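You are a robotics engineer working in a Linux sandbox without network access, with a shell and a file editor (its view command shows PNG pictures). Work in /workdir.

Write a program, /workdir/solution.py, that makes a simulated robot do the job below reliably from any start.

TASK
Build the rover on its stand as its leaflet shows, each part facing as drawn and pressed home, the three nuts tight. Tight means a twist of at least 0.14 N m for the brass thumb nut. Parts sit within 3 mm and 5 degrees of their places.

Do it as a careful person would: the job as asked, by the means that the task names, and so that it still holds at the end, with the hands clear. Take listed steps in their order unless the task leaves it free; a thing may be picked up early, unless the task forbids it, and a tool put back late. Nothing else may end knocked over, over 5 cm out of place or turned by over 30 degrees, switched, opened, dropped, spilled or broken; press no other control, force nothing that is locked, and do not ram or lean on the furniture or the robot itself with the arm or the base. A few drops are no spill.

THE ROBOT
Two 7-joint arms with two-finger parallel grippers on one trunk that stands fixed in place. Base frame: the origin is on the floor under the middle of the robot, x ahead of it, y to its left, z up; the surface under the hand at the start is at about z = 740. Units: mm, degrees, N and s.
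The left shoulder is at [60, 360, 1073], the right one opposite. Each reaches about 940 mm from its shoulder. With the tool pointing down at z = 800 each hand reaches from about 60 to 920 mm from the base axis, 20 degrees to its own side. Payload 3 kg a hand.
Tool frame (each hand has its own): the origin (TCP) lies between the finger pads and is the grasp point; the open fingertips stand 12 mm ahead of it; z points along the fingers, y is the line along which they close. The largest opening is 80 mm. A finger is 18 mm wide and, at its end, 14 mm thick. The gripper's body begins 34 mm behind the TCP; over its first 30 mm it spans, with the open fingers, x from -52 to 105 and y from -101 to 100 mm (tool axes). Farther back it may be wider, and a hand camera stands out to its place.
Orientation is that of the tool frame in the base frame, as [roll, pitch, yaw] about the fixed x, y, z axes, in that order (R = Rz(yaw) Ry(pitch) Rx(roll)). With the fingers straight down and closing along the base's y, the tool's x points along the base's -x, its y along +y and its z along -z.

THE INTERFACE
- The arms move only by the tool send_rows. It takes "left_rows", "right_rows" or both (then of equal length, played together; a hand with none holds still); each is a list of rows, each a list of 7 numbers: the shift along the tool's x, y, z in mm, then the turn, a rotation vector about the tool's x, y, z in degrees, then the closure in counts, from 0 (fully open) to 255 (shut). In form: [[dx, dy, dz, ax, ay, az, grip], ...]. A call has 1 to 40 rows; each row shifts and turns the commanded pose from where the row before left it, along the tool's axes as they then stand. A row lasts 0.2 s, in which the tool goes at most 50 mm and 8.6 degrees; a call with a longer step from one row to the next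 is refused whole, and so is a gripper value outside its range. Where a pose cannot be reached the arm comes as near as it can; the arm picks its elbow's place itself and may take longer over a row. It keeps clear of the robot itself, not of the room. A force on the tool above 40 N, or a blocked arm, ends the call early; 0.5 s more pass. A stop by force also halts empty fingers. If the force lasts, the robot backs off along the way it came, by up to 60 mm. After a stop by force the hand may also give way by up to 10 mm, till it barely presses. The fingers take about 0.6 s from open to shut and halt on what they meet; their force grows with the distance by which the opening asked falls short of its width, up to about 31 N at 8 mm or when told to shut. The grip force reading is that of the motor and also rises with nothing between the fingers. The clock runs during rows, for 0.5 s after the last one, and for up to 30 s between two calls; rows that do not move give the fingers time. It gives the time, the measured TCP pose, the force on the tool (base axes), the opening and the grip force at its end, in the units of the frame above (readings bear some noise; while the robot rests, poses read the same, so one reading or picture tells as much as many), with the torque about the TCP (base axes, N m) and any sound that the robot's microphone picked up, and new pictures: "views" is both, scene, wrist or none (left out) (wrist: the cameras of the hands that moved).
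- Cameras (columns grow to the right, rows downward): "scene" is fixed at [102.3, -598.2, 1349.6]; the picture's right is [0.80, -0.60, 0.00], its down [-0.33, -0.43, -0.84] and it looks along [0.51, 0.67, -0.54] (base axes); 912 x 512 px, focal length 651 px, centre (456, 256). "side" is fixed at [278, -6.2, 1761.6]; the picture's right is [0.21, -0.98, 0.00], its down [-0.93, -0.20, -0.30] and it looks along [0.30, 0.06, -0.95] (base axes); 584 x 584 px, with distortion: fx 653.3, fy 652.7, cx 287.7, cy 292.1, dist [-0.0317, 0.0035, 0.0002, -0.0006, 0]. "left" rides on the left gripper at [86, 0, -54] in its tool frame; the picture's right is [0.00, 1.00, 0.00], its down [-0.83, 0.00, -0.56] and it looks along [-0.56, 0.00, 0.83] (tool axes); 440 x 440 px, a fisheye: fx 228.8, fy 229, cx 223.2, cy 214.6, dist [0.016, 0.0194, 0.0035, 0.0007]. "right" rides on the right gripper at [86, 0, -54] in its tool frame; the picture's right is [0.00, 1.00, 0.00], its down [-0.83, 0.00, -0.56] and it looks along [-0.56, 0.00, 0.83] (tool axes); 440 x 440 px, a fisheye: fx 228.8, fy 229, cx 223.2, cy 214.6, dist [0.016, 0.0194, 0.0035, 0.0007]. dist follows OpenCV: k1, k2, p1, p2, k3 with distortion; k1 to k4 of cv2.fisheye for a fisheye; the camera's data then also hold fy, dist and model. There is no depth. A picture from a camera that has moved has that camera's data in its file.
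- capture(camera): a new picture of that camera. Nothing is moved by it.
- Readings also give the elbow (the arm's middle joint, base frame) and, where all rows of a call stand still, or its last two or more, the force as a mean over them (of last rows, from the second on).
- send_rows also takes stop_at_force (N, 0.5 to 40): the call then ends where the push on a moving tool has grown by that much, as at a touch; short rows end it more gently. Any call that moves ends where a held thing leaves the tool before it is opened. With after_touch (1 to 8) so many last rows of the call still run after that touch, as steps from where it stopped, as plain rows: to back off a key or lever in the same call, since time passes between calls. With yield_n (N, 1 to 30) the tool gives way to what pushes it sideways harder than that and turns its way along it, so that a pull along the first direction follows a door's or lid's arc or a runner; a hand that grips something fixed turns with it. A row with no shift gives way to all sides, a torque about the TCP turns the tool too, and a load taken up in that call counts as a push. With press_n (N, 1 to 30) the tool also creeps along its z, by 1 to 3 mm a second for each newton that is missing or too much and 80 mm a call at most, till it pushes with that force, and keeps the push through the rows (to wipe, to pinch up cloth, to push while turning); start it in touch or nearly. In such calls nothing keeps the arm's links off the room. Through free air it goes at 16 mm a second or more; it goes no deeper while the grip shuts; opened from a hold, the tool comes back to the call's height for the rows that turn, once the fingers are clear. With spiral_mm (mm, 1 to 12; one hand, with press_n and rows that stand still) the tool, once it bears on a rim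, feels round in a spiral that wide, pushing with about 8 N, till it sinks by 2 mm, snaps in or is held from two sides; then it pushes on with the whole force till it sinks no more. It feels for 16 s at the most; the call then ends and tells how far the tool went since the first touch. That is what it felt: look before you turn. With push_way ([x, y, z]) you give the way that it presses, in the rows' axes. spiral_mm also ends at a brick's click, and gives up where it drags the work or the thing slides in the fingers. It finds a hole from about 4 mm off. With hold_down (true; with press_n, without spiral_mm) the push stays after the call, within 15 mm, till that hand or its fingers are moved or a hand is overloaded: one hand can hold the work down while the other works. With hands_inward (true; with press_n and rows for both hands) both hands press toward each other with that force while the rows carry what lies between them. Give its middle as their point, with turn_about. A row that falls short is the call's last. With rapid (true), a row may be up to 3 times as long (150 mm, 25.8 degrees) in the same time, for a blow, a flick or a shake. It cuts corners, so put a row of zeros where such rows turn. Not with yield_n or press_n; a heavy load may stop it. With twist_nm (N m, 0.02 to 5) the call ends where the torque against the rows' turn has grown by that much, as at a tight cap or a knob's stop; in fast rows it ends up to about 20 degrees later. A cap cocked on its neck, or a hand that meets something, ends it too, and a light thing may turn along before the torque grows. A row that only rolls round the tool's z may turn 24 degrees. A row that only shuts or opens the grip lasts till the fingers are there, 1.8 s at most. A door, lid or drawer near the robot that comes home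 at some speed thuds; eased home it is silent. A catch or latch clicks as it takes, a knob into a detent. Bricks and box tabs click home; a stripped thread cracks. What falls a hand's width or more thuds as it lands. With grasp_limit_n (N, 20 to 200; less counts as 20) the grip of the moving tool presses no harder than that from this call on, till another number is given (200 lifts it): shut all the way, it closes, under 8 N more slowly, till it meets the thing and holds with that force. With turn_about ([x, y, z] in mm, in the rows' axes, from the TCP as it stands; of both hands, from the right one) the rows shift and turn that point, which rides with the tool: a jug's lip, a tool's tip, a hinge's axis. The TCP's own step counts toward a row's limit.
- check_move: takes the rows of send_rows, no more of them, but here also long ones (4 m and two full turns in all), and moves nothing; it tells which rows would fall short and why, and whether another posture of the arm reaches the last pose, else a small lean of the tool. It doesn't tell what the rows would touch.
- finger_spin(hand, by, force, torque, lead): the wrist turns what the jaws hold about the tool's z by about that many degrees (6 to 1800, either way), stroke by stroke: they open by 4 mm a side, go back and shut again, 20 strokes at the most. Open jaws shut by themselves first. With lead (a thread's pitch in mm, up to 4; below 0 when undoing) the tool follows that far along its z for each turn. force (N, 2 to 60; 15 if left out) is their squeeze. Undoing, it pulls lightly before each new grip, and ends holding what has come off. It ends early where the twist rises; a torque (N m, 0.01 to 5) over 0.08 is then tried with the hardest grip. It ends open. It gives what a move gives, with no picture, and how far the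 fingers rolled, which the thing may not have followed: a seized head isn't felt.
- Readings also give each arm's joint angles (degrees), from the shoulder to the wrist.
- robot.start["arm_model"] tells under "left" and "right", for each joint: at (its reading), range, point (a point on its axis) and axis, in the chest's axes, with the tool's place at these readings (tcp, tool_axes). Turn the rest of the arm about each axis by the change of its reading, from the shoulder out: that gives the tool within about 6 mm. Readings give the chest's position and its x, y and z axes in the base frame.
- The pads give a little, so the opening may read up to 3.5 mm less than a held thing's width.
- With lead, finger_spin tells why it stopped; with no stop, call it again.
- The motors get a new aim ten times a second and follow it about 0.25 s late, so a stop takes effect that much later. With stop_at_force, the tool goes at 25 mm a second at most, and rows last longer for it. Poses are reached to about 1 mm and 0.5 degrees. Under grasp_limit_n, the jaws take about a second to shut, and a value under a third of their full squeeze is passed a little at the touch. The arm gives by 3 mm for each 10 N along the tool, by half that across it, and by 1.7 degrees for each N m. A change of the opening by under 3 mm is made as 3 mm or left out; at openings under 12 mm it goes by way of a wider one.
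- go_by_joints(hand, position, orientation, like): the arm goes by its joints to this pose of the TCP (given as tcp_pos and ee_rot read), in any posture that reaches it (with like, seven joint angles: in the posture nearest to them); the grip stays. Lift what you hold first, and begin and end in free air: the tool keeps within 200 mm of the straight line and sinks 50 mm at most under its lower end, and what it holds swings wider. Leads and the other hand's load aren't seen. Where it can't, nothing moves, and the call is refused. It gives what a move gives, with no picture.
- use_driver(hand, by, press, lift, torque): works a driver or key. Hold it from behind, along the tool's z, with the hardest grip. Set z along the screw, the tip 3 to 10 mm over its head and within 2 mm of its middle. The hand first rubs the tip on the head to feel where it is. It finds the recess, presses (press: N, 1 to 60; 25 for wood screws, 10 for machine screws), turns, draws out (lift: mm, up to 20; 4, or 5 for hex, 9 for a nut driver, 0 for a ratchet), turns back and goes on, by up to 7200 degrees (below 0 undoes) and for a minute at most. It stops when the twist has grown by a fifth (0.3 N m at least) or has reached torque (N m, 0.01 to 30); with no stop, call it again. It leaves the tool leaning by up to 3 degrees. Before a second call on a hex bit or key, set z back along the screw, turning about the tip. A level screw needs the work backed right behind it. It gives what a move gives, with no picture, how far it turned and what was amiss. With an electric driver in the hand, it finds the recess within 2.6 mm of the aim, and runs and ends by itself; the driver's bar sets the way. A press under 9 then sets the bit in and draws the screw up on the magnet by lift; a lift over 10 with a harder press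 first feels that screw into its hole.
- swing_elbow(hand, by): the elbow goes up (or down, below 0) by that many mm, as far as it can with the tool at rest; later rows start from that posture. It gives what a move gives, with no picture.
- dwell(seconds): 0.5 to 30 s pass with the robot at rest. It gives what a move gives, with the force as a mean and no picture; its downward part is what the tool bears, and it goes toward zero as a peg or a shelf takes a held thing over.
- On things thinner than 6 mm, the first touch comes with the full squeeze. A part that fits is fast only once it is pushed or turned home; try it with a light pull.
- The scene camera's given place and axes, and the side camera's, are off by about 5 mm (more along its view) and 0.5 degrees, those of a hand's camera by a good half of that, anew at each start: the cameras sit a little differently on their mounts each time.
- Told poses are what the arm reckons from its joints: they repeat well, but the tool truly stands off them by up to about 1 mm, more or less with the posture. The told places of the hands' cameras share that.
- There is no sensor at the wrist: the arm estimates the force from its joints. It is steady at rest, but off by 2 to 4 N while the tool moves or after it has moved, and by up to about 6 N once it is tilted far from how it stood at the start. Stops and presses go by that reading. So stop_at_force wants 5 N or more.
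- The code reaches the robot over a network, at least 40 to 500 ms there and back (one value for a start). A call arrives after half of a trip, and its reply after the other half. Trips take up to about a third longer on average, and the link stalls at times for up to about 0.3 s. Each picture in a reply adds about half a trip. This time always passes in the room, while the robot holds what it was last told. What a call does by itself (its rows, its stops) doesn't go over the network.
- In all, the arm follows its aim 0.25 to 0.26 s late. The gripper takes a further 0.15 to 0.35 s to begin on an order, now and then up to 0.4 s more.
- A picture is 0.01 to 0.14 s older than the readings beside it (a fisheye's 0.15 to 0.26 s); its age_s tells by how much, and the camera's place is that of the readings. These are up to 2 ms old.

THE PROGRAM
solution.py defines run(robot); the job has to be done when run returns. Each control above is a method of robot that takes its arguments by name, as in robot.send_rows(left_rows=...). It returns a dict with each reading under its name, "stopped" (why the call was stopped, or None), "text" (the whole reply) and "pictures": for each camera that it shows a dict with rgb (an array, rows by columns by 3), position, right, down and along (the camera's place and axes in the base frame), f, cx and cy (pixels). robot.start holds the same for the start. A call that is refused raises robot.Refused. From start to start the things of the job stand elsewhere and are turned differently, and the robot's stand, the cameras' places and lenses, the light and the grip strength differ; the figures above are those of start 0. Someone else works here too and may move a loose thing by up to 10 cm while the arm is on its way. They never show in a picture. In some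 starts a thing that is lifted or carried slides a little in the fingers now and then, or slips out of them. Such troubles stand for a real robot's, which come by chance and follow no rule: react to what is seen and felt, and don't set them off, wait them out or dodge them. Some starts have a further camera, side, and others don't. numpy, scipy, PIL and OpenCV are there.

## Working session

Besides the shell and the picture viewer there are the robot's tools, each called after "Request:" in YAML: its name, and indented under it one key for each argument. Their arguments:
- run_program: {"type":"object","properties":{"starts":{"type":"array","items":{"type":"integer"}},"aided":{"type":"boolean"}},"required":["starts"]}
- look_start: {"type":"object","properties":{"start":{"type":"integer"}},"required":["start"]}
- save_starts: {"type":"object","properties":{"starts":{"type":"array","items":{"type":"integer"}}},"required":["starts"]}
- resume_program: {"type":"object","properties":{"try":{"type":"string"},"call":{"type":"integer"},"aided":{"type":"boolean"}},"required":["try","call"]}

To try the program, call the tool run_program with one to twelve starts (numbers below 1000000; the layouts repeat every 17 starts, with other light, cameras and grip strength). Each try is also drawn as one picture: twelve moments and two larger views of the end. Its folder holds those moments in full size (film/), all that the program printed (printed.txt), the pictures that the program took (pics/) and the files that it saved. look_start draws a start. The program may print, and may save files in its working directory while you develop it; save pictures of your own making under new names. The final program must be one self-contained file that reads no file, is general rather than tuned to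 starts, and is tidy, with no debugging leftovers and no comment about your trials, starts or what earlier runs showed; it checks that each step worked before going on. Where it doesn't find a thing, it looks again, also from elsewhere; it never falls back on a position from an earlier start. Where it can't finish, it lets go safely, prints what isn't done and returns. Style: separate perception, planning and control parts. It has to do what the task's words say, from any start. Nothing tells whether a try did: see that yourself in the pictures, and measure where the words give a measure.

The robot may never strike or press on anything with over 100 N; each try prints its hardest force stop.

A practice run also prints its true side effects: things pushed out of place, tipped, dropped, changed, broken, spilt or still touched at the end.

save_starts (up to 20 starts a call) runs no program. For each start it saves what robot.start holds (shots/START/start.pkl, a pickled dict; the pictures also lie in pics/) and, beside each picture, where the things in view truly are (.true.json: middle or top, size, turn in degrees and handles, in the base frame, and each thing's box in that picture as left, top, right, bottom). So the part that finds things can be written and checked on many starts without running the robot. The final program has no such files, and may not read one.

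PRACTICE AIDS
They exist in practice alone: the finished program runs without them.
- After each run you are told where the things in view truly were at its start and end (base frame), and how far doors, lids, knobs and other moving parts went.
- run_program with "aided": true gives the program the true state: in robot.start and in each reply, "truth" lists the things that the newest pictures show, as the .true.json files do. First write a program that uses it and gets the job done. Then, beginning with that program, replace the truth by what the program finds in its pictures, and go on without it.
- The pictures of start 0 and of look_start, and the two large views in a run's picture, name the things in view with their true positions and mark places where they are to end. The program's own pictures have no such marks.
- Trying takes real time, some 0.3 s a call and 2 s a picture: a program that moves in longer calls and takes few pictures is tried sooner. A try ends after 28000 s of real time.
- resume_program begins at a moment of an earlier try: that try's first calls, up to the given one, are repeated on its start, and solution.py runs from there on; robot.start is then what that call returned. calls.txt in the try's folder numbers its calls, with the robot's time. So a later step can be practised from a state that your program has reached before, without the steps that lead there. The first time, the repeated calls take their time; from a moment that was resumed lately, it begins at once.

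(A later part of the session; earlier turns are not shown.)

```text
truly, at the start (base frame, mm): controller deck middle [799.0, 138.0, 750.0], turned 176.0 degrees; spacer sleeve middle [573.0, -308.0, 754.0], turned -154.0 degrees; spacer sleeve middle [661.0, 245.0, 754.0], turned 59.0 degrees; spacer sleeve middle [818.0, -250.0, 754.0], turned 103.0 degrees; yellow gear motor middle [595.0, 236.0, 751.0], turned 102.0 degrees; rover wheel middle [656.0, 95.0, 771.0], turned 0.0 degrees; battery middle [594.0, 103.0, 747.0], turned -106.0 degrees; blue gear motor middle [548.0, -222.0, 751.0], turned -89.0 degrees; rover wheel middle [656.0, -235.0, 771.0], turned -180.0 degrees; battery middle [527.0, 54.0, 747.0], turned -116.0 degrees; brass thumb nut middle [639.0, -367.0, 748.0], turned 134.0 degrees; brass thumb nut middle [855.0, -216.0, 748.0], turned -12.0 degrees; brass thumb nut middle [743.0, -241.0, 748.0], turned 11.0 degrees; driver module middle [860.0, -157.0, 750.0], turned 156.0 degrees; radio module middle [906.0, -328.0, 760.0], turned -83.0 degrees; range sensor middle [620.0, -181.0, 754.0], turned 16.0 degrees
truly, at the end (base frame, mm): controller deck middle [799.0, 138.0, 750.0], turned 176.0 degrees; spacer sleeve middle [573.0, -308.0, 754.0], turned -154.0 degrees; spacer sleeve middle [661.0, 245.0, 754.0], turned 59.0 degrees; spacer sleeve middle [818.0, -250.0, 754.0], turned 103.0 degrees; yellow gear motor middle [595.0, 236.0, 751.0], turned 102.0 degrees; rover wheel middle [656.0, 95.0, 771.0], turned 0.0 degrees; battery middle [594.0, 103.0, 747.0], turned -106.0 degrees; blue gear motor middle [548.0, -222.0, 751.0], turned -89.0 degrees; rover wheel middle [656.0, -235.0, 771.0], turned -180.0 degrees; battery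 middle [527.0, 54.0, 747.0], turned -116.0 degrees; brass thumb nut middle [639.0, -367.0, 748.0], turned 134.0 degrees; brass thumb nut middle [855.0, -216.0, 748.0], turned -12.0 degrees; brass thumb nut middle [743.0, -241.0, 748.0], turned 11.0 degrees; driver module middle [860.0, -157.0, 750.0], turned 156.0 degrees; radio module middle [906.0, -328.0, 760.0], turned -83.0 degrees; range sensor middle [620.0, -181.0, 754.0], turned 16.0 degrees
left over True 6 [677.  83.   0.] [17.0, 39.5, 10.4, 66.6, -6.6, 83.4, 3.4] [-0.3  0.5  0.4 -0.3  0.  -0.3]
left cal0 True 12 [663.  45.   0.] [24.8, 51.1, 11.2, 72.3, -11.8, 45.5, 5.7] [ 0.2  0.3  0.3  0.  -0.1  0. ]
left cal1 True 12 [663.  50.  63.] [18.8, 51.9, 8.6, 73.2, 19.9, 48.6, 66.4] [-0.2 -0.2  0.1  0.  -0.   0.1]
left cal2 True 6 [676.  54. -88.] [17.9, 55.9, 25.6, 66.1, -24.9, 56.9, -77.8] [ 0.4  0.2 -0.1 -0.1 -0.2 -0.1]
left cal3 True 36 [556.  27.  -2.] [4.8, 45.4, 29.3, 107.6, -163.7, 31.9, -26.0] [ 0.2 -0.1  0.4 -0.1 -0.   0.2]
left survey0 True 18 [688.  65.   0.] [4.7, 54.3, 23.4, 59.8, -20.6, 66.5, 8.0] [-0.2  0.2 -0.   0.   0.1  0.2]
left survey1 True 0 [637.  74.   0.] [4.6, 42.5, 28.8, 81.8, -18.9, 76.0, 10.3] [-0.3  0.4 -0.6 -0.2 -0.1  0.1]
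left close rover wheel True 0 [579.  47.  45.] [4.3, 38.3, 21.0, 99.4, -13.1, 48.2, 56.1] [ 0.  -0.3  0.2 -0.2 -0.1  0.2]
left close spacer sleeve True 0 [599.  61. -26.] [-6.9, 43.8, 25.7, 92.9, -29.5, 65.5, -15.2] [-0.4  0.2 -0.3  0.   0.  -0. ]
left close battery True 0 [485.  36. -61.] [1.6, 33.4, 37.8, 119.7, -53.0, 47.6, -45.7] [-0.1  1.   0.5 -0.2  0.1  0. ]
right over True 6 [677.  83.   0.] [15.5, 39.7, 12.7, 66.6, -7.5, 83.6, 3.7] [-0.  -0.4  0.3 -0.2  0.1  0.1]
right cal0 True 0 [663.  59.   0.] [15.7, 49.2, 11.0, 72.4, -9.7, 59.3, 4.7] [-0.1 -0.3  0.   0.  -0.   0.2]
right cal1 True 0 [656.  61.  70.] [11.5, 48.5, 4.5, 75.5, 19.0, 60.6, 71.0] [ 0.1 -0.2  0.5  0.   0.1 -0.1]
right cal2 True 0 [644.  56. -88.] [5.9, 47.6, 25.8, 79.6, -22.3, 57.8, -77.2] [ 0.3  0.3  0.5  0.1 -0.  -0. ]
right cal3 False 36 [491.  35.   1.] [-35.2, 53.5, 56.2, 124.7, -163.6, 43.0, -47.7] [14.7 -2.4 -7.7 -0.  -0.2 -0.2]
right survey0 True 18 [657.  58.   0.] [-29.4, 62.3, 61.5, 72.0, -54.8, 72.4, 23.2] [ 1.1 -1.4  1.  -0.1  0.2  0.2]
right survey1 True 0 [590.  68.   0.] [-38.4, 55.6, 68.0, 94.1, -47.2, 82.7, 27.6] [ 0.8 -1.   0.6 -0.2  0.  -0.1]
right close brass thumb nut True 0 [626.  52.  36.] [-30.9, 63.8, 55.2, 83.2, -50.6, 64.9, 63.4] [-0.2 -0.9  1.2 -0.1  0.1  0.3]
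right close rover wheel True 0 [572.  54.   8.] [-39.4, 58.2, 62.3, 98.8, -51.3, 69.5, 38.6] [ 0.3 -1.2  1.3 -0.2 -0.1  0.3]
right close spacer sleeve True 0 [530.  58.  -6.] [-49.3, 56.6, 64.3, 108.9, -52.3, 76.4, 25.0] [ 1.1 -0.4  1.3 -0.  -0.   0.4]

start 8: the program ran to its end; ended at 96 s after 44 calls; force stops 0; side effects: none; picture: runs/008_start8/film.png
truly, at the start (base frame, mm): controller deck middle [720.0, 247.0, 750.0], turned 91.0 degrees; spacer sleeve middle [788.0, -67.0, 754.0], turned 44.0 degrees; spacer sleeve middle [500.0, 322.0, 754.0], turned 6.0 degrees; spacer sleeve middle [617.0, 141.0, 754.0], turned -35.0 degrees; yellow gear motor middle [760.0, 132.0, 751.0], turned -47.0 degrees; rover wheel middle [606.0, 195.0, 771.0], turned 0.0 degrees; battery middle [541.0, 301.0, 747.0], turned -113.0 degrees; blue gear motor middle [508.0, -47.0, 751.0], turned -156.0 degrees; rover wheel middle [606.0, -135.0, 771.0], turned -180.0 degrees; battery middle [501.0, 173.0, 747.0], turned -99.0 degrees; brass thumb nut middle [584.0, -212.0, 748.0], turned -29.0 degrees; brass thumb nut middle [525.0, -210.0, 748.0], turned 6.0 degrees; brass thumb nut middle [793.0, -249.0, 748.0], turned -159.0 degrees; driver module middle [497.0, 50.0, 750.0], turned 89.0 degrees; radio module middle [713.0, -163.0, 760.0], turned -112.0 degrees; range sensor middle [872.0, -250.0, 754.0], turned 41.0 degrees
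truly, at the end (base frame, mm): controller deck middle [720.0, 247.0, 750.0], turned 91.0 degrees; spacer sleeve middle [788.0, -67.0, 754.0], turned 44.0 degrees; spacer sleeve middle [500.0, 322.0, 754.0], turned 6.0 degrees; spacer sleeve middle [617.0, 141.0, 754.0], turned -35.0 degrees; yellow gear motor middle [760.0, 132.0, 751.0], turned -47.0 degrees; rover wheel middle [606.0, 195.0, 771.0], turned 0.0 degrees; battery middle [541.0, 301.0, 747.0], turned -113.0 degrees; blue gear motor middle [508.0, -47.0, 751.0], turned -156.0 degrees; rover wheel middle [606.0, -135.0, 771.0], turned -180.0 degrees; battery middle [501.0, 173.0, 747.0], turned -99.0 degrees; brass thumb nut middle [584.0, -212.0, 748.0], turned -29.0 degrees; brass thumb nut middle [525.0, -210.0, 748.0], turned 6.0 degrees; brass thumb nut middle [793.0, -249.0, 748.0], turned -159.0 degrees; driver module middle [497.0, 50.0, 750.0], turned 89.0 degrees; radio module middle [713.0, -163.0, 760.0], turned -112.0 degrees; range sensor middle [872.0, -250.0, 754.0], turned 41.0 degrees
left over True 6 [677.  83.   0.] [16.2, 39.5, 11.7, 66.9, -7.4, 83.3, 3.7] [ 0.1  0.2  0.5 -0.3 -0.1 -0.3]
left cal0 True 0 [635.  54.   0.] [18.7, 43.5, 12.0, 82.7, -10.2, 54.8, 5.3] [ 0.1  0.   0.2 -0.1 -0.   0. ]
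left cal1 True 0 [629.  58.  68.] [15.1, 43.0, 5.2, 85.3, 19.8, 56.4, 69.2] [-0.2 -0.3  0.7  0.3  0.1  0.1]
left cal2 True 0 [616.  52. -88.] [7.9, 42.7, 27.1, 88.7, -22.7, 53.9, -75.6] [-0.1 -0.2  0.7 -0.1  0.1 -0.1]
left cal3 True 30 [483.  27.  -2.] [7.3, 30.8, 20.7, 123.8, -164.0, 29.2, -15.0] [-1.3 -0.3  0.3 -0.2 -0.2 -0.1]
left survey0 True 12 [657.  65.   0.] [0.3, 44.2, 16.1, 74.9, -12.2, 65.7, 5.7] [ 0.  -0.6  0.6 -0.   0.1  0.3]
left survey1 True 0 [553.  64.   0.] [-1.7, 25.8, 22.2, 106.6, -10.0, 64.7, 6.7] [-0.4  0.3  1.   0.1 -0.1  0.1]
left close rover wheel True 0 [543.  54.  36.] [-2.2, 31.4, 15.1, 109.2, 6.0, 52.6, 42.5] [-0.7 -0.6  0.9 -0.2  0.1  0. ]
left close controller deck True 0 [624.  57. -17.] [-3.2, 46.7, 17.4, 85.9, -18.0, 58.6, -9.0] [-0.5  0.4  1.1  0.3  0.   0.3]
left close driver module True 0 [459.  31. -21.] [5.2, 26.0, 29.0, 127.3, -23.9, 34.0, -6.1] [0.9 0.1 0.9 0.1 0.1 0.2]
right over True 6 [677.  83.   0.] [19.6, 39.2, 6.3, 66.8, -3.7, 83.2, 1.7] [ 0.2 -0.5  0.4 -0.1 -0.   0. ]
right cal0 True 0 [665.  59.  -0.] [26.5, 49.5, 8.1, 71.5, -7.2, 59.5, 3.4] [-0.1 -0.9  0.3  0.   0.   0.2]
right cal1 True 0 [658.  62.  70.] [21.9, 48.7, 2.0, 75.0, 21.0, 61.0, 70.2] [-1.2 -0.8  0.  -0.3 -0.   0.1]
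right cal2 True 0 [646.  56. -88.] [15.9, 47.8, 24.1, 78.6, -20.6, 58.0, -78.2] [ 1.1  0.3  0.5 -0.1 -0.2 -0. ]
right cal3 False 36 [493.  35.   1.] [-25.7, 53.4, 55.4, 124.3, -164.0, 43.1, -46.8] [12.5 -0.7 -6.9 -0.2 -0.   0. ]
right survey0 True 12 [671.  67.   0.] [-15.7, 61.4, 56.4, 66.1, -48.0, 78.4, 19.2] [-0.6  0.6 -1.  -0.1  0.1 -0.3]
right survey1 True 0 [575.  66.   0.] [-27.5, 51.1, 66.1, 98.2, -43.7, 79.6, 26.9] [ 0.1 -0.1 -0.7 -0.   0.   0.1]
right close brass thumb nut True 0 [471.  33.  39.] [-41.7, 42.4, 56.2, 122.3, -48.1, 45.4, 73.9] [ 0.4 -0.1 -1.  -0.1 -0.2 -0.1]
right close brass thumb nut True 0 [456.  42.  35.] [-49.2, 43.4, 60.2, 127.0, -35.6, 47.8, 72.8] [ 0.5  0.2 -1.1  0.3  0.   0.1]
right close blue gear motor True 0 [485.  37.  12.] [-24.9, 49.0, 61.7, 118.4, -53.7, 54.8, 47.4] [-0.2  0.3 -0.5  0.2  0.3  0. ]

start 9: the program ran to its end; ended at 103 s after 44 calls; force stops 0; side effects: none; picture: runs/008_start9/film.png
truly, at the start (base frame, mm): controller deck middle [825.0, 315.0, 750.0], turned 91.0 degrees; spacer sleeve middle [653.0, -211.0, 754.0], turned 83.0 degrees; spacer sleeve middle [736.0, 335.0, 754.0], turned -98.0 degrees; spacer sleeve middle [599.0, -74.0, 754.0], turned -107.0 degrees; yellow gear motor middle [828.0, 180.0, 751.0], turned 12.0 degrees; rover wheel middle [706.0, 195.0, 771.0], turned 0.0 degrees; battery middle [634.0, 282.0, 747.0], turned -103.0 degrees; blue gear motor middle [566.0, 134.0, 751.0], turned 161.0 degrees; rover wheel middle [706.0, -135.0, 771.0], turned -180.0 degrees; battery middle [585.0, 249.0, 747.0], turned -85.0 degrees; brass thumb nut middle [739.0, 126.0, 748.0], turned -150.0 degrees; brass thumb nut middle [630.0, -149.0, 748.0], turned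 150.0 degrees; brass thumb nut middle [607.0, 25.0, 748.0], turned -137.0 degrees; driver module middle [879.0, 193.0, 750.0], turned -162.0 degrees; radio module middle [644.0, -78.0, 760.0], turned -45.0 degrees; range sensor middle [712.0, -62.0, 754.0], turned -113.0 degrees
truly, at the end (base frame, mm): controller deck middle [825.0, 315.0, 750.0], turned 91.0 degrees; spacer sleeve middle [653.0, -211.0, 754.0], turned 83.0 degrees; spacer sleeve middle [736.0, 335.0, 754.0], turned -98.0 degrees; spacer sleeve middle [599.0, -74.0, 754.0], turned -107.0 degrees; yellow gear motor middle [828.0, 180.0, 751.0], turned 12.0 degrees; rover wheel middle [706.0, 195.0, 771.0], turned 0.0 degrees; battery middle [634.0, 282.0, 747.0], turned -103.0 degrees; blue gear motor middle [566.0, 134.0, 751.0], turned 161.0 degrees; rover wheel middle [706.0, -135.0, 771.0], turned -180.0 degrees; battery middle [585.0, 249.0, 747.0], turned -85.0 degrees; brass thumb nut middle [739.0, 126.0, 748.0], turned -150.0 degrees; brass thumb nut middle [630.0, -149.0, 748.0], turned 150.0 degrees; brass thumb nut middle [607.0, 25.0, 748.0], turned -137.0 degrees; driver module middle [879.0, 193.0, 750.0], turned -162.0 degrees; radio module middle [644.0, -78.0, 760.0], turned -45.0 degrees; range sensor middle [712.0, -62.0, 754.0], turned -113.0 degrees
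left over True 6 [677.  83.   0.] [17.0, 39.4, 10.5, 66.8, -6.6, 83.3, 3.3] [-0.2 -0.1  0.1 -0.2 -0.1 -0.1]
left cal0 True 12 [659.  44.  -0.] [18.1, 50.1, 9.1, 74.0, -9.7, 44.6, 4.8] [-0.  -0.4  0.5 -0.1 -0.1  0.1]
left cal1 True 6 [686.  61.  69.] [13.4, 57.1, 4.8, 61.6, 19.2, 60.3, 70.9] [-0.   0.1  0.9 -0.2  0.  -0.1]
left cal2 True 6 [672.  54. -88.] [11.1, 54.2, 23.0, 68.3, -22.8, 55.6, -78.4] [-0.2 -0.5  0.5 -0.1  0.2  0.2]
left cal3 True 36 [552.  28.  -2.] [-8.3, 47.0, 34.2, 108.9, -163.2, 33.2, -30.3] [-0.5  0.   0.1  0.1 -0.2  0.1]
left survey0 True 24 [671.  54.   0.] [-10.2, 52.6, 32.0, 68.4, -29.9, 57.4, 13.2] [ 0.1 -1.2  0.4 -0.2 -0.1  0.1]
left survey1 True 0 [648.  76.   0.] [-9.6, 47.1, 35.8, 77.5, -25.0, 78.9, 13.1] [-0.7 -0.5  0.1 -0.3 -0.1 -0. ]
left close rover wheel True 0 [655.  71.  30.] [-11.0, 53.6, 30.6, 75.7, -14.5, 71.2, 42.7] [-0.1 -0.3 -0.1 -0.1 -0.1  0.1]
left close brass thumb nut True 0 [676.  67.  51.] [-4.3, 60.5, 28.3, 66.7, -9.7, 66.6, 63.2] [-0.3 -0.6  0.4 -0.1 -0.1  0. ]
left close blue gear motor True 0 [475.  33. -70.] [-21.9, 37.2, 49.4, 121.2, -53.7, 47.1, -45.7] [-0.1  0.5  0.5 -0.2  0.2  0.2]
right over True 6 [676.  83.   0.] [21.3, 39.4, 3.7, 66.3, -2.3, 83.6, 1.2] [-0.1 -1.2  0.7  0.1  0.2  0.2]
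right cal0 True 12 [686.  50.  -0.] [25.6, 56.4, 4.5, 61.9, -4.7, 49.9, 1.8] [ 0.5 -1.1  0.2 -0.  -0.  -0.2]
right cal1 True 12 [684.  54.  65.] [18.9, 57.0, 2.6, 63.3, 24.1, 53.3, 66.3] [-1.1 -0.4  0.2 -0.  -0.3  0.1]
right cal2 True 12 [667.  45. -88.] [17.7, 53.3, 17.9, 70.4, -19.6, 47.1, -79.0] [ 0.7  0.1  0.1 -0.1  0.2  0.2]
right cal3 True 0 [ 592.   17. -157.] [8.4, 45.5, 23.0, 93.5, -46.7, 24.5, -136.7] [-0.7  0.5  0.1 -0.2 -0.1  0.4]
right survey0 True 24 [683.  56.   0.] [14.5, 51.0, -0.3, 63.8, 0.2, 56.0, -0.2] [ 0.9 -1.4  0.1  0.1 -0.1 -0. ]
right survey1 True 0 [666.  79.   0.] [19.4, 44.9, 1.7, 71.8, -1.1, 78.2, 0.7] [ 1.  -1.3  0.2 -0.1 -0.2  0.2]
right close brass thumb nut True 0 [534.  41. -64.] [18.3, 32.6, 7.0, 111.0, -29.5, 42.5, -60.0] [ 1.1  0.9  0.4 -0.   0.1  0.1]
right close spacer sleeve True 0 [584.  56.  25.] [23.5, 37.7, 1.9, 98.6, 7.3, 56.0, 25.8] [-0.4 -1.5  0.1 -0.1 -0.   0.2]
right close brass thumb nut True 0 [644.  64.  28.] [28.8, 48.8, 4.4, 79.8, 5.3, 64.3, 30.3] [-0.1 -1.2 -0.4  0.1  0.2  0.1]

start 12: the program ran to its end; ended at 93 s after 44 calls; force stops 0; side effects: none; picture: runs/008_start12/film.png
truly, at the start (base frame, mm): controller deck middle [829.0, 130.0, 750.0], turned -81.0 degrees; spacer sleeve middle [562.0, -247.0, 754.0], turned 166.0 degrees; spacer sleeve middle [749.0, -164.0, 754.0], turned -21.0 degrees; spacer sleeve middle [583.0, -11.0, 754.0], turned -109.0 degrees; yellow gear motor middle [629.0, -98.0, 751.0], turned -176.0 degrees; rover wheel middle [706.0, 95.0, 771.0], turned 0.0 degrees; battery middle [572.0, 102.0, 747.0], turned -57.0 degrees; blue gear motor middle [793.0, -348.0, 751.0], turned -164.0 degrees; rover wheel middle [706.0, -235.0, 771.0], turned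 -180.0 degrees; battery middle [682.0, 235.0, 747.0], turned -106.0 degrees; brass thumb nut middle [612.0, -275.0, 748.0], turned 110.0 degrees; brass thumb nut middle [628.0, 103.0, 748.0], turned 83.0 degrees; brass thumb nut middle [890.0, -276.0, 748.0], turned 136.0 degrees; driver module middle [766.0, -276.0, 750.0], turned -128.0 degrees; radio module middle [798.0, -192.0, 760.0], turned -111.0 degrees; range sensor middle [851.0, -180.0, 754.0], turned -81.0 degrees
truly, at the end (base frame, mm): controller deck middle [829.0, 130.0, 750.0], turned -81.0 degrees; spacer sleeve middle [562.0, -247.0, 754.0], turned 166.0 degrees; spacer sleeve middle [749.0, -164.0, 754.0], turned -21.0 degrees; spacer sleeve middle [583.0, -11.0, 754.0], turned -109.0 degrees; yellow gear motor middle [629.0, -98.0, 751.0], turned -176.0 degrees; rover wheel middle [706.0, 95.0, 771.0], turned 0.0 degrees; battery middle [572.0, 102.0, 747.0], turned -57.0 degrees; blue gear motor middle [793.0, -348.0, 751.0], turned -164.0 degrees; rover wheel middle [706.0, -235.0, 771.0], turned -180.0 degrees; battery middle [682.0, 235.0, 747.0], turned -106.0 degrees; brass thumb nut middle [612.0, -275.0, 748.0], turned 110.0 degrees; brass thumb nut middle [628.0, 103.0, 748.0], turned 83.0 degrees; brass thumb nut middle [890.0, -276.0, 748.0], turned 136.0 degrees; driver module middle [766.0, -276.0, 750.0], turned -128.0 degrees; radio module middle [798.0, -192.0, 760.0], turned -111.0 degrees; range sensor middle [851.0, -180.0, 754.0], turned -81.0 degrees
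left over True 6 [677.  83.   0.] [19.9, 39.1, 6.1, 66.9, -3.8, 83.1, 1.8] [ 0.1 -0.4  0.7 -0.1 -0.   0.1]
left cal0 True 18 [676.  40.   0.] [26.3, 55.1, 6.8, 66.8, -7.8, 40.6, 3.4] [-0.2  0.1  0.4  0.1  0.1  0.2]
left cal1 True 18 [677.  47.  60.] [19.0, 56.6, 6.9, 66.5, 23.9, 45.2, 62.7] [ 0.2 -0.1  0.5 -0.  -0.   0.2]
left cal2 True 12 [687.  50. -88.] [19.7, 59.3, 21.3, 60.5, -23.0, 51.8, -78.9] [-0.2  0.5  0.3  0.   0.  -0.2]
left cal3 True 0 [ 612.   20. -159.] [9.5, 49.6, 26.3, 87.6, -48.4, 27.8, -138.0] [-0.6 -0.5  0.1 -0.1 -0.1  0. ]
left survey0 True 30 [655.  44.   0.] [15.8, 45.5, 1.7, 75.8, -1.9, 43.9, 1.2] [-0.4  0.2  0.1 -0.1  0.1 -0.3]
left survey1 True 0 [682.  82.   0.] [21.7, 49.6, 3.9, 63.7, -3.0, 81.9, 1.5] [-0.5  0.1  0.  -0.1  0.1 -0.1]
left close spacer sleeve True 0 [574.  46. -50.] [24.1, 38.1, 14.6, 100.5, -20.1, 48.0, -42.8] [-0.6  0.7  0.2  0.   0.  -0.1]
left close battery True 0 [535.  48. -36.] [22.3, 32.2, 8.3, 110.6, -18.5, 48.8, -31.8] [-0.5 -0.   0.3  0.2  0.1 -0.1]
left close rover wheel True 0 [649.  63. -54.] [22.3, 48.9, 7.6, 77.5, -24.3, 64.5, -50.9] [-0.4  0.3  0.6  0.1  0.1 -0.3]
right over True 6 [677.  83.   0.] [18.2, 39.5, 8.5, 66.5, -5.3, 83.4, 2.6] [-0.4 -0.5  0.9  0.1  0.1  0.1]
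right cal0 True 6 [676.  55.   0.] [17.4, 52.9, 6.8, 66.6, -6.7, 55.0, 3.2] [-0.1 -0.7  0.8  0.1  0.2  0.1]
right cal1 True 6 [671.  58.  68.] [11.8, 52.7, 2.7, 69.2, 22.2, 57.3, 68.7] [-0.5 -0.1  0.7 -0.  -0.   0.3]
right cal2 True 0 [690.  64. -89.] [11.3, 57.6, 20.9, 59.5, -19.2, 66.0, -80.8] [ 0.4  0.3  0.4 -0.1 -0.   0.1]
right cal3 True 36 [536.  30.  -1.] [-20.8, 50.2, 43.3, 113.3, -163.4, 37.1, -37.8] [-0.5 -0.1 -0.2 -0.1 -0.1 -0.1]
right survey0 True 24 [665.  53.   0.] [-22.0, 56.8, 46.6, 69.8, -43.9, 61.0, 18.9] [ 0.7 -0.8  0.4  0.3  0.   0. ]
right survey1 True 0 [639.  74.   0.] [-23.2, 51.3, 50.0, 80.1, -35.3, 81.5, 18.6] [ 0.5 -0.1  0.4  0.1  0.1 -0.1]
right close spacer sleeve True 0 [638.  52.  66.] [-13.4, 55.4, 37.4, 80.9, -31.0, 56.6, 84.6] [-0.5 -0.7  0.7  0.1 -0.2  0.2]
right close radio module True 6 [683.  62.  13.] [-12.2, 66.0, 42.8, 61.7, -39.5, 68.8, 29.6] [ 0.4 -1.1  0.7  0.2  0.1  0.3]
right close blue gear motor True 12 [679.  64.   4.] [-23.6, 64.3, 40.2, 64.4, -36.5, 70.2, 19.9] [ 0.8 -1.1  0.8 -0.   0.1  0.2]

start 13: the program ran to its end; ended at 105 s after 44 calls; force stops 0; side effects: none; picture: runs/008_start13/film.png
truly, at the start (base frame, mm): controller deck middle [722.0, 299.0, 750.0], turned -37.0 degrees; spacer sleeve middle [591.0, -221.0, 754.0], turned -106.0 degrees; spacer sleeve middle [789.0, 9.0, 754.0], turned 161.0 degrees; spacer sleeve middle [500.0, -71.0, 754.0], turned 106.0 degrees; yellow gear motor middle [691.0, 149.0, 751.0], turned 109.0 degrees; rover wheel middle [606.0, 195.0, 771.0], turned 0.0 degrees; battery middle [540.0, 153.0, 747.0], turned -84.0 degrees; blue gear motor middle [458.0, 60.0, 751.0], turned -21.0 degrees; rover wheel middle [606.0, -135.0, 771.0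], turned -180.0 degrees; battery middle [509.0, 225.0, 747.0], turned -65.0 degrees; brass thumb nut middle [731.0, -126.0, 748.0], turned 90.0 degrees; brass thumb nut middle [673.0, -219.0, 748.0], turned 46.0 degrees; brass thumb nut middle [665.0, -171.0, 748.0], turned -91.0 degrees; driver module middle [801.0, -77.0, 750.0], turned 100.0 degrees; radio module middle [828.0, -254.0, 760.0], turned -40.0 degrees; range sensor middle [764.0, -178.0, 754.0], turned -17.0 degrees
truly, at the end (base frame, mm): controller deck middle [722.0, 299.0, 750.0], turned -37.0 degrees; spacer sleeve middle [591.0, -221.0, 754.0], turned -106.0 degrees; spacer sleeve middle [789.0, 9.0, 754.0], turned 161.0 degrees; spacer sleeve middle [500.0, -71.0, 754.0], turned 106.0 degrees; yellow gear motor middle [691.0, 149.0, 751.0], turned 109.0 degrees; rover wheel middle [606.0, 195.0, 771.0], turned 0.0 degrees; battery middle [540.0, 153.0, 747.0], turned -84.0 degrees; blue gear motor middle [458.0, 60.0, 751.0], turned -21.0 degrees; rover wheel middle [606.0, -135.0, 771.0], turned -180.0 degrees; battery middle [509.0, 225.0, 747.0], turned -65.0 degrees; brass thumb nut middle [731.0, -126.0, 748.0], turned 90.0 degrees; brass thumb nut middle [673.0, -219.0, 748.0], turned 46.0 degrees; brass thumb nut middle [665.0, -171.0, 748.0], turned -91.0 degrees; driver module middle [801.0, -77.0, 750.0], turned 100.0 degrees; radio module middle [828.0, -254.0, 760.0], turned -40.0 degrees; range sensor middle [764.0, -178.0, 754.0], turned -17.0 degrees
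left over True 6 [677.  83.   0.] [18.3, 39.3, 8.3, 66.7, -5.0, 83.3, 2.1] [-0.1 -0.2 -0.3  0.  -0.1  0.3]
left cal0 True 0 [636.  54.   0.] [21.2, 43.2, 8.8, 82.8, -7.6, 54.7, 4.2] [ 0.4 -0.5  0.  -0.1  0.1 -0.1]
left cal1 True 0 [630.  58.  68.] [17.3, 42.9, 2.3, 85.1, 21.9, 57.3, 68.1] [ 0.4  0.3 -0.1 -0.   0.1  0.1]
left cal2 True 0 [616.  52. -88.] [9.5, 42.1, 24.8, 88.8, -20.2, 53.6, -77.2] [-0.4 -0.5  0.   0.  -0.2  0.1]
left cal3 True 30 [483.  27.  -2.] [6.6, 30.8, 21.3, 123.9, -163.7, 29.3, -15.6] [-0.4 -0.1 -0.4 -0.1 -0.1 -0.1]
left survey0 True 12 [657.  65.   0.] [-11.0, 48.0, 33.2, 74.5, -26.0, 68.0, 12.5] [ 0.  -1.2  0.1 -0.  -0.1  0.1]
left survey1 True 0 [553.  64.   0.] [-18.2, 30.8, 41.1, 106.0, -20.7, 67.2, 13.8] [ 0.2  0.2  0.3 -0.1  0.1  0.1]
left close controller deck True 0 [584.  44. -42.] [-25.5, 46.3, 36.0, 97.0, -35.6, 49.6, -22.0] [-0.6 -0.2  0.2 -0.2 -0.1  0.2]
left close rover wheel True 0 [499.  40.  62.] [-16.4, 28.4, 29.4, 120.2, -2.5, 38.1, 75.5] [-0.3  0.5  0.5  0.   0.1  0.4]
left close battery True 0 [403.  32. -53.] [-22.1, 23.4, 43.4, 137.0, -56.9, 42.2, -38.5] [ 0.9 -0.5  0.8 -0.2  0.2  0.1]
right over True 6 [677.  83.  -0.] [18.3, 39.3, 8.3, 66.7, -4.9, 83.3, 2.6] [-0.1 -0.2  0.6 -0.1 -0.   0.2]
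right cal0 True 0 [666.  59.   0.] [25.4, 49.6, 9.8, 71.5, -8.7, 59.4, 4.2] [-0.4 -0.3  0.2  0.  -0.2  0.1]
right cal1 True 0 [658.  62.  70.] [20.9, 49.0, 3.5, 74.5, 19.5, 61.2, 71.1] [-0.8  0.   0.1  0.1 -0.2  0.1]
right cal2 True 0 [646.  56. -88.] [15.1, 48.2, 25.4, 78.6, -21.8, 58.1, -77.3] [ 0.1 -0.2  1.3  0.  -0.3  0.2]
right cal3 False 36 [493.  35.   1.] [-26.6, 54.1, 56.3, 124.3, -163.4, 43.1, -48.3] [13.9 -1.1 -7.5 -0.3 -0.3  0. ]
right survey0 True 12 [671.  67.   0.] [-16.9, 62.5, 58.7, 66.4, -50.2, 79.0, 20.2] [-0.3 -0.3 -0.1 -0.1  0.  -0. ]
right survey1 True 0 [575.  66.   0.] [-27.9, 52.0, 66.7, 98.2, -44.5, 79.8, 27.4] [-0.6  0.3  0.7 -0.1 -0.1  0.1]
right close spacer sleeve True 0 [476.  35.  61.] [-43.4, 41.3, 54.4, 122.4, -38.4, 41.7, 96.0] [ 0.1  0.4  0.8  0.   0.1 -0.2]
right close brass thumb nut True 0 [571.  46. -48.] [-29.8, 61.3, 61.9, 97.7, -64.8, 69.2, -20.0] [-1.   0.2  0.3  0.2  0.  -0.2]
right close brass thumb nut True 0 [554.  41.  -3.] [-36.9, 56.4, 58.1, 102.5, -56.7, 58.7, 28.8] [-0.2  0.7  0.8  0.1 -0.  -0.3]

start 14: the program ran to its end; ended at 104 s after 44 calls; force stops 0; side effects: none; picture: runs/008_start14/film.png
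truly, at the start (base frame, mm): controller deck middle [725.0, 208.0, 750.0], turned 160.0 degrees; spacer sleeve middle [539.0, 26.0, 754.0], turned -2.0 degrees; spacer sleeve middle [590.0, -328.0, 754.0], turned 111.0 degrees; spacer sleeve middle [468.0, -196.0, 754.0], turned 44.0 degrees; yellow gear motor middle [508.0, -40.0, 751.0], turned 179.0 degrees; rover wheel middle [606.0, 95.0, 771.0], turned 0.0 degrees; battery middle [562.0, 176.0, 747.0], turned -67.0 degrees; blue gear motor middle [561.0, -164.0, 751.0], turned 169.0 degrees; rover wheel middle [606.0, -235.0, 771.0], turned -180.0 degrees; battery middle [500.0, 213.0, 747.0], turned -72.0 degrees; brass thumb nut middle [508.0, -254.0, 748.0], turned 169.0 degrees; brass thumb nut middle [796.0, -239.0, 748.0], turned -69.0 degrees; brass thumb nut middle [633.0, -190.0, 748.0], turned -133.0 degrees; driver module middle [684.0, 53.0, 750.0], turned -30.0 degrees; radio module middle [702.0, -324.0, 760.0], turned -53.0 degrees; range sensor middle [754.0, -245.0, 754.0], turned 93.0 degrees
truly, at the end (base frame, mm): controller deck middle [725.0, 208.0, 750.0], turned 160.0 degrees; spacer sleeve middle [539.0, 26.0, 754.0], turned -2.0 degrees; spacer sleeve middle [590.0, -328.0, 754.0], turned 111.0 degrees; spacer sleeve middle [468.0, -196.0, 754.0], turned 44.0 degrees; yellow gear motor middle [508.0, -40.0, 751.0], turned 179.0 degrees; rover wheel middle [606.0, 95.0, 771.0], turned 0.0 degrees; battery middle [562.0, 176.0, 747.0], turned -67.0 degrees; blue gear motor middle [561.0, -164.0, 751.0], turned 169.0 degrees; rover wheel middle [606.0, -235.0, 771.0], turned -180.0 degrees; battery middle [500.0, 213.0, 747.0], turned -72.0 degrees; brass thumb nut middle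 [508.0, -254.0, 748.0], turned 169.0 degrees; brass thumb nut middle [796.0, -239.0, 748.0], turned -69.0 degrees; brass thumb nut middle [633.0, -190.0, 748.0], turned -133.0 degrees; driver module middle [684.0, 53.0, 750.0], turned -30.0 degrees; radio module middle [702.0, -324.0, 760.0], turned -53.0 degrees; range sensor middle [754.0, -245.0, 754.0], turned 93.0 degrees
left over True 6 [677.  83.   0.] [17.9, 39.5, 9.1, 66.4, -5.7, 83.6, 2.7] [ 0.1 -0.4 -0.4 -0.2  0.1  0.1]
left cal0 True 0 [688.  64.   0.] [28.2, 55.5, 11.0, 61.0, -9.9, 64.3, 4.3] [-0.  -0.5 -0.1  0.1 -0.  -0.2]
left cal1 True 0 [680.  66.  71.] [22.6, 54.2, 5.5, 65.5, 17.3, 64.7, 73.3] [ 0.5  0.1 -0.1  0.   0.3 -0.1]
left cal2 True 0 [668.  60. -88.] [19.3, 52.9, 25.7, 69.9, -23.2, 62.3, -78.0] [-0.6 -0.6  0.1  0.1  0.2  0.1]
left cal3 True 36 [515.  32.  -0.] [-19.3, 55.4, 53.2, 119.0, -163.5, 41.2, -47.3] [ 5.4  2.5 -2.9 -0.1 -0.3 -0.1]
left survey0 True 12 [683.  70.   0.] [-9.3, 62.6, 54.6, 60.4, -47.0, 80.3, 17.7] [ 0.4 -0.3 -5.4 -0.1  0.2 -0. ]
left survey1 True 0 [592.  68.   0.] [-19.2, 50.3, 62.1, 93.6, -41.1, 80.0, 24.8] [ 1.  -0.5 -5.1 -0.1 -0.1 -0.2]
left close driver module True 0 [639.  57.  53.] [-11.9, 60.8, 48.4, 80.2, -34.2, 63.0, 77.5] [ 1.6 -0.4 -4.6 -0.3 -0.   0. ]
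left close rover wheel True 0 [597.  62.   7.] [-19.2, 56.3, 57.1, 92.5, -43.3, 74.3, 32.5] [ 1.5 -0.6 -5.2 -0.  -0.   0. ]
left close controller deck True 0 [633.  57.  33.] [-23.7, 58.9, 47.8, 82.1, -38.1, 65.1, 56.0] [ 1.3 -0.6 -4.8 -0.1 -0.   0.1]
right over True 6 [676.  83.   0.] [17.6, 39.5, 9.4, 66.5, -5.8, 83.5, 2.8] [-0.2 -0.1  0.2  0.   0.  -0. ]
right cal0 True 0 [617.  52.   0.] [17.4, 40.0, 9.2, 88.4, -7.3, 52.4, 4.0] [-0.1 -1.   0.  -0.2  0.2  0. ]
right cal1 True 0 [612.  56.  66.] [14.2, 39.7, 2.3, 90.8, 22.5, 54.8, 67.1] [-0.5 -0.4 -0.3 -0.1 -0.1  0. ]
right cal2 True 0 [598.  49. -88.] [5.6, 38.9, 24.8, 94.4, -19.7, 51.0, -76.9] [ 0.6  0.5  0.3  0.1 -0.1 -0.1]
right cal3 True 30 [465.  29.  -1.] [-1.7, 29.7, 26.3, 127.9, -163.5, 31.8, -17.7] [-0.3  1.  -0.5 -0.   0.1 -0.2]
right survey0 True 12 [649.  64.   0.] [-3.6, 42.5, 16.4, 78.0, -12.2, 64.2, 6.2] [ 0.7 -0.5  1.1 -0.   0.   0.1]
right survey1 True 0 [542.  63.   0.] [-4.5, 23.5, 20.0, 109.6, -8.5, 63.4, 5.9] [-0.1 -0.9  0.8 -0.  -0.2  0.1]
right close rover wheel True 0 [503.  43. -35.] [-8.1, 27.3, 23.3, 117.8, -22.7, 45.3, -24.7] [ 0.2 -0.4  0.7  0.1  0.1  0.1]
right close blue gear motor True 0 [474.  36.  -1.] [-0.7, 25.7, 21.5, 124.5, -15.7, 37.1, 9.3] [ 0.1 -0.6  0.6  0.   0.  -0.2]
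right close brass thumb nut True 0 [465.  49. -16.] [-5.9, 24.3, 22.3, 126.3, -21.6, 51.3, -7.8] [ 0.2 -0.7  1.3 -0.2 -0.  -0.1]

start 22: the program ran to its end; ended at 104 s after 44 calls; force stops 0; side effects: none; picture: runs/008_start22/film.png
truly, at the start (base frame, mm): controller deck middle [790.0, 195.0, 750.0], turned 132.0 degrees; spacer sleeve middle [793.0, -157.0, 754.0], turned 127.0 degrees; spacer sleeve middle [554.0, -69.0, 754.0], turned -155.0 degrees; spacer sleeve middle [634.0, 36.0, 754.0], turned 171.0 degrees; yellow gear motor middle [695.0, 34.0, 751.0], turned -108.0 degrees; rover wheel middle [656.0, 95.0, 771.0], turned 0.0 degrees; battery middle [607.0, 177.0, 747.0], turned -117.0 degrees; blue gear motor middle [822.0, -338.0, 751.0], turned -80.0 degrees; rover wheel middle [656.0, -235.0, 771.0], turned -180.0 degrees; battery middle [532.0, 172.0, 747.0], turned -109.0 degrees; brass thumb nut middle [590.0, -240.0, 748.0], turned 28.0 degrees; brass thumb nut middle [546.0, 63.0, 748.0], turned 73.0 degrees; brass thumb nut middle [500.0, -122.0, 748.0], turned -57.0 degrees; driver module middle [631.0, -173.0, 750.0], turned 106.0 degrees; radio module middle [654.0, -334.0, 760.0], turned -20.0 degrees; range sensor middle [848.0, 24.0, 754.0], turned 108.0 degrees
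truly, at the end (base frame, mm): controller deck middle [790.0, 195.0, 750.0], turned 132.0 degrees; spacer sleeve middle [793.0, -157.0, 754.0], turned 127.0 degrees; spacer sleeve middle [554.0, -69.0, 754.0], turned -155.0 degrees; spacer sleeve middle [634.0, 36.0, 754.0], turned 171.0 degrees; yellow gear motor middle [695.0, 34.0, 751.0], turned -108.0 degrees; rover wheel middle [656.0, 95.0, 771.0], turned 0.0 degrees; battery middle [607.0, 177.0, 747.0], turned -117.0 degrees; blue gear motor middle [822.0, -338.0, 751.0], turned -80.0 degrees; rover wheel middle [656.0, -235.0, 771.0], turned -180.0 degrees; battery middle [532.0, 172.0, 747.0], turned -109.0 degrees; brass thumb nut middle [590.0, -240.0, 748.0], turned 28.0 degrees; brass thumb nut middle [546.0, 63.0, 748.0], turned 73.0 degrees; brass thumb nut middle [500.0, -122.0, 748.0], turned -57.0 degrees; driver module middle [631.0, -173.0, 750.0], turned 106.0 degrees; radio module middle [654.0, -334.0, 760.0], turned -20.0 degrees; range sensor middle [848.0, 24.0, 754.0], turned 108.0 degrees
left over True 6 [677.  83.   0.] [17.8, 39.4, 9.2, 66.7, -5.7, 83.3, 2.8] [-0.2 -0.  -0.3 -0.1 -0.1 -0.1]
left cal0 True 12 [663.  45.   0.] [25.6, 51.1, 10.2, 72.0, -10.6, 45.9, 5.1] [ 0.4 -0.2  0.2  0.   0.2  0. ]
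left cal1 True 12 [662.  50.  63.] [19.5, 51.7, 7.6, 73.3, 20.9, 48.6, 66.0] [-0.4  0.2  0.2 -0.  -0.1 -0.1]
left cal2 True 6 [676.  54. -88.] [18.6, 55.6, 24.6, 66.3, -24.3, 56.8, -77.9] [-0.5 -0.4  0.1 -0.   0.2  0.1]
left cal3 True 36 [556.  27.  -2.] [4.8, 45.2, 29.3, 107.8, -163.5, 32.0, -26.0] [ 0.2 -0.4 -0.3  0.2 -0.1  0. ]
left survey0 True 18 [688.  65.   0.] [4.6, 54.2, 23.5, 60.1, -20.5, 66.4, 7.9] [ 0.3 -0.5 -0.1  0.1  0.1  0.3]
left survey1 True 0 [637.  74.   0.] [4.8, 42.4, 28.6, 81.9, -18.7, 76.0, 10.4] [-0.  -0.2 -0.6 -0.1 -0.   0.1]
left close spacer sleeve True 0 [668.  76.  -6.] [21.9, 57.8, 30.7, 69.5, -27.3, 80.0, 6.1] [-0.  -0.4  0.1  0.2  0.   0.1]
left close brass thumb nut True 0 [529.  47.  44.] [2.5, 33.8, 24.9, 113.0, 0.5, 45.3, 56.0] [ 0.6 -0.3 -0.5 -0.1  0.1  0.1]
left close battery True 0 [437.  31. -60.] [-10.4, 24.9, 34.2, 130.6, -42.2, 38.2, -45.1] [-0.1 -0.4 -0.   0.  -0.1 -0.1]
right over True 6 [676.  83.   0.] [17.5, 39.6, 9.6, 66.3, -5.9, 83.6, 2.9] [-0.4 -0.9  0.5 -0.   0.1  0.2]
right cal0 True 0 [663.  59.   0.] [17.6, 49.0, 8.4, 72.4, -7.5, 59.0, 3.7] [-0.4 -0.4 -0.1  0.1 -0.1  0.2]
right cal1 True 0 [656.  61.  70.] [13.1, 48.4, 2.0, 75.4, 20.9, 61.1, 70.2] [-1.  -0.1 -0.1 -0.   0.   0.1]
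right cal2 True 0 [643.  56. -88.] [7.3, 47.3, 23.8, 79.4, -20.4, 57.6, -78.1] [ 0.8 -0.4  0.5 -0.  -0.1 -0. ]
right cal3 False 36 [491.  35.   1.] [-34.3, 52.2, 55.5, 124.8, -163.4, 42.8, -46.4] [15.8 -1.6 -8.2 -0.2 -0.2 -0.1]
right survey0 True 18 [657.  58.   0.] [-28.8, 61.1, 59.5, 72.5, -52.6, 70.8, 22.5] [ 0.5 -0.3  1.  -0.4 -0.2  0.1]
right survey1 True 0 [590.  68.   0.] [-37.4, 54.2, 66.2, 94.0, -45.5, 81.7, 26.9] [ 0.1 -0.1  1.1 -0.1  0.1  0. ]
right close radio module True 0 [540.  46.   3.] [-50.9, 54.5, 60.8, 106.2, -53.0, 62.3, 35.3] [ 0.4 -0.1  1.2 -0.3  0.1  0.1]
right close brass thumb nut True 0 [512.  47.  35.] [-48.5, 51.9, 59.6, 114.6, -40.1, 55.0, 71.3] [ 0.4  0.3  0.7 -0.4  0.2  0. ]
right close brass thumb nut True 0 [423.  28.  13.] [-40.4, 46.1, 65.6, 130.6, -60.6, 48.2, 53.9] [ 0.3  0.1  0.8 -0.4 -0.2  0.2]
```

```bash
cd /workdir; for d in runs/008_*; do echo $d $(stat -c %y $d/solution.py | cut -c12-19) $(stat -c %y $d/printed.txt | cut -c12-19) $(tail -1 $d/calls.txt); done
```

```text
runs/008_start0 11:43:57 11:47:58 100 166.3 s send_rows
runs/008_start12 11:43:17 11:45:13 44 92.6 s send_rows
runs/008_start13 11:43:14 11:45:23 44 104.7 s send_rows
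runs/008_start14 11:43:51 11:45:57 44 103.6 s send_rows
runs/008_start17 11:44:39 11:57:12 221 470.1 s capture
runs/008_start2 11:44:41 11:46:41 44 120.2 s send_rows
runs/008_start22 11:43:18 11:45:24 44 103.5 s send_rows
runs/008_start34 11:44:41 11:58:47 93 606.4 s finger_spin
runs/008_start4 11:44:34 11:46:29 44 101.9 s send_rows
runs/008_start7 11:43:16 11:45:18 44 98.1 s send_rows
runs/008_start8 11:43:54 11:45:56 44 96.2 s send_rows
runs/008_start9 11:43:57 11:45:59 44 103.0 s send_rows
```

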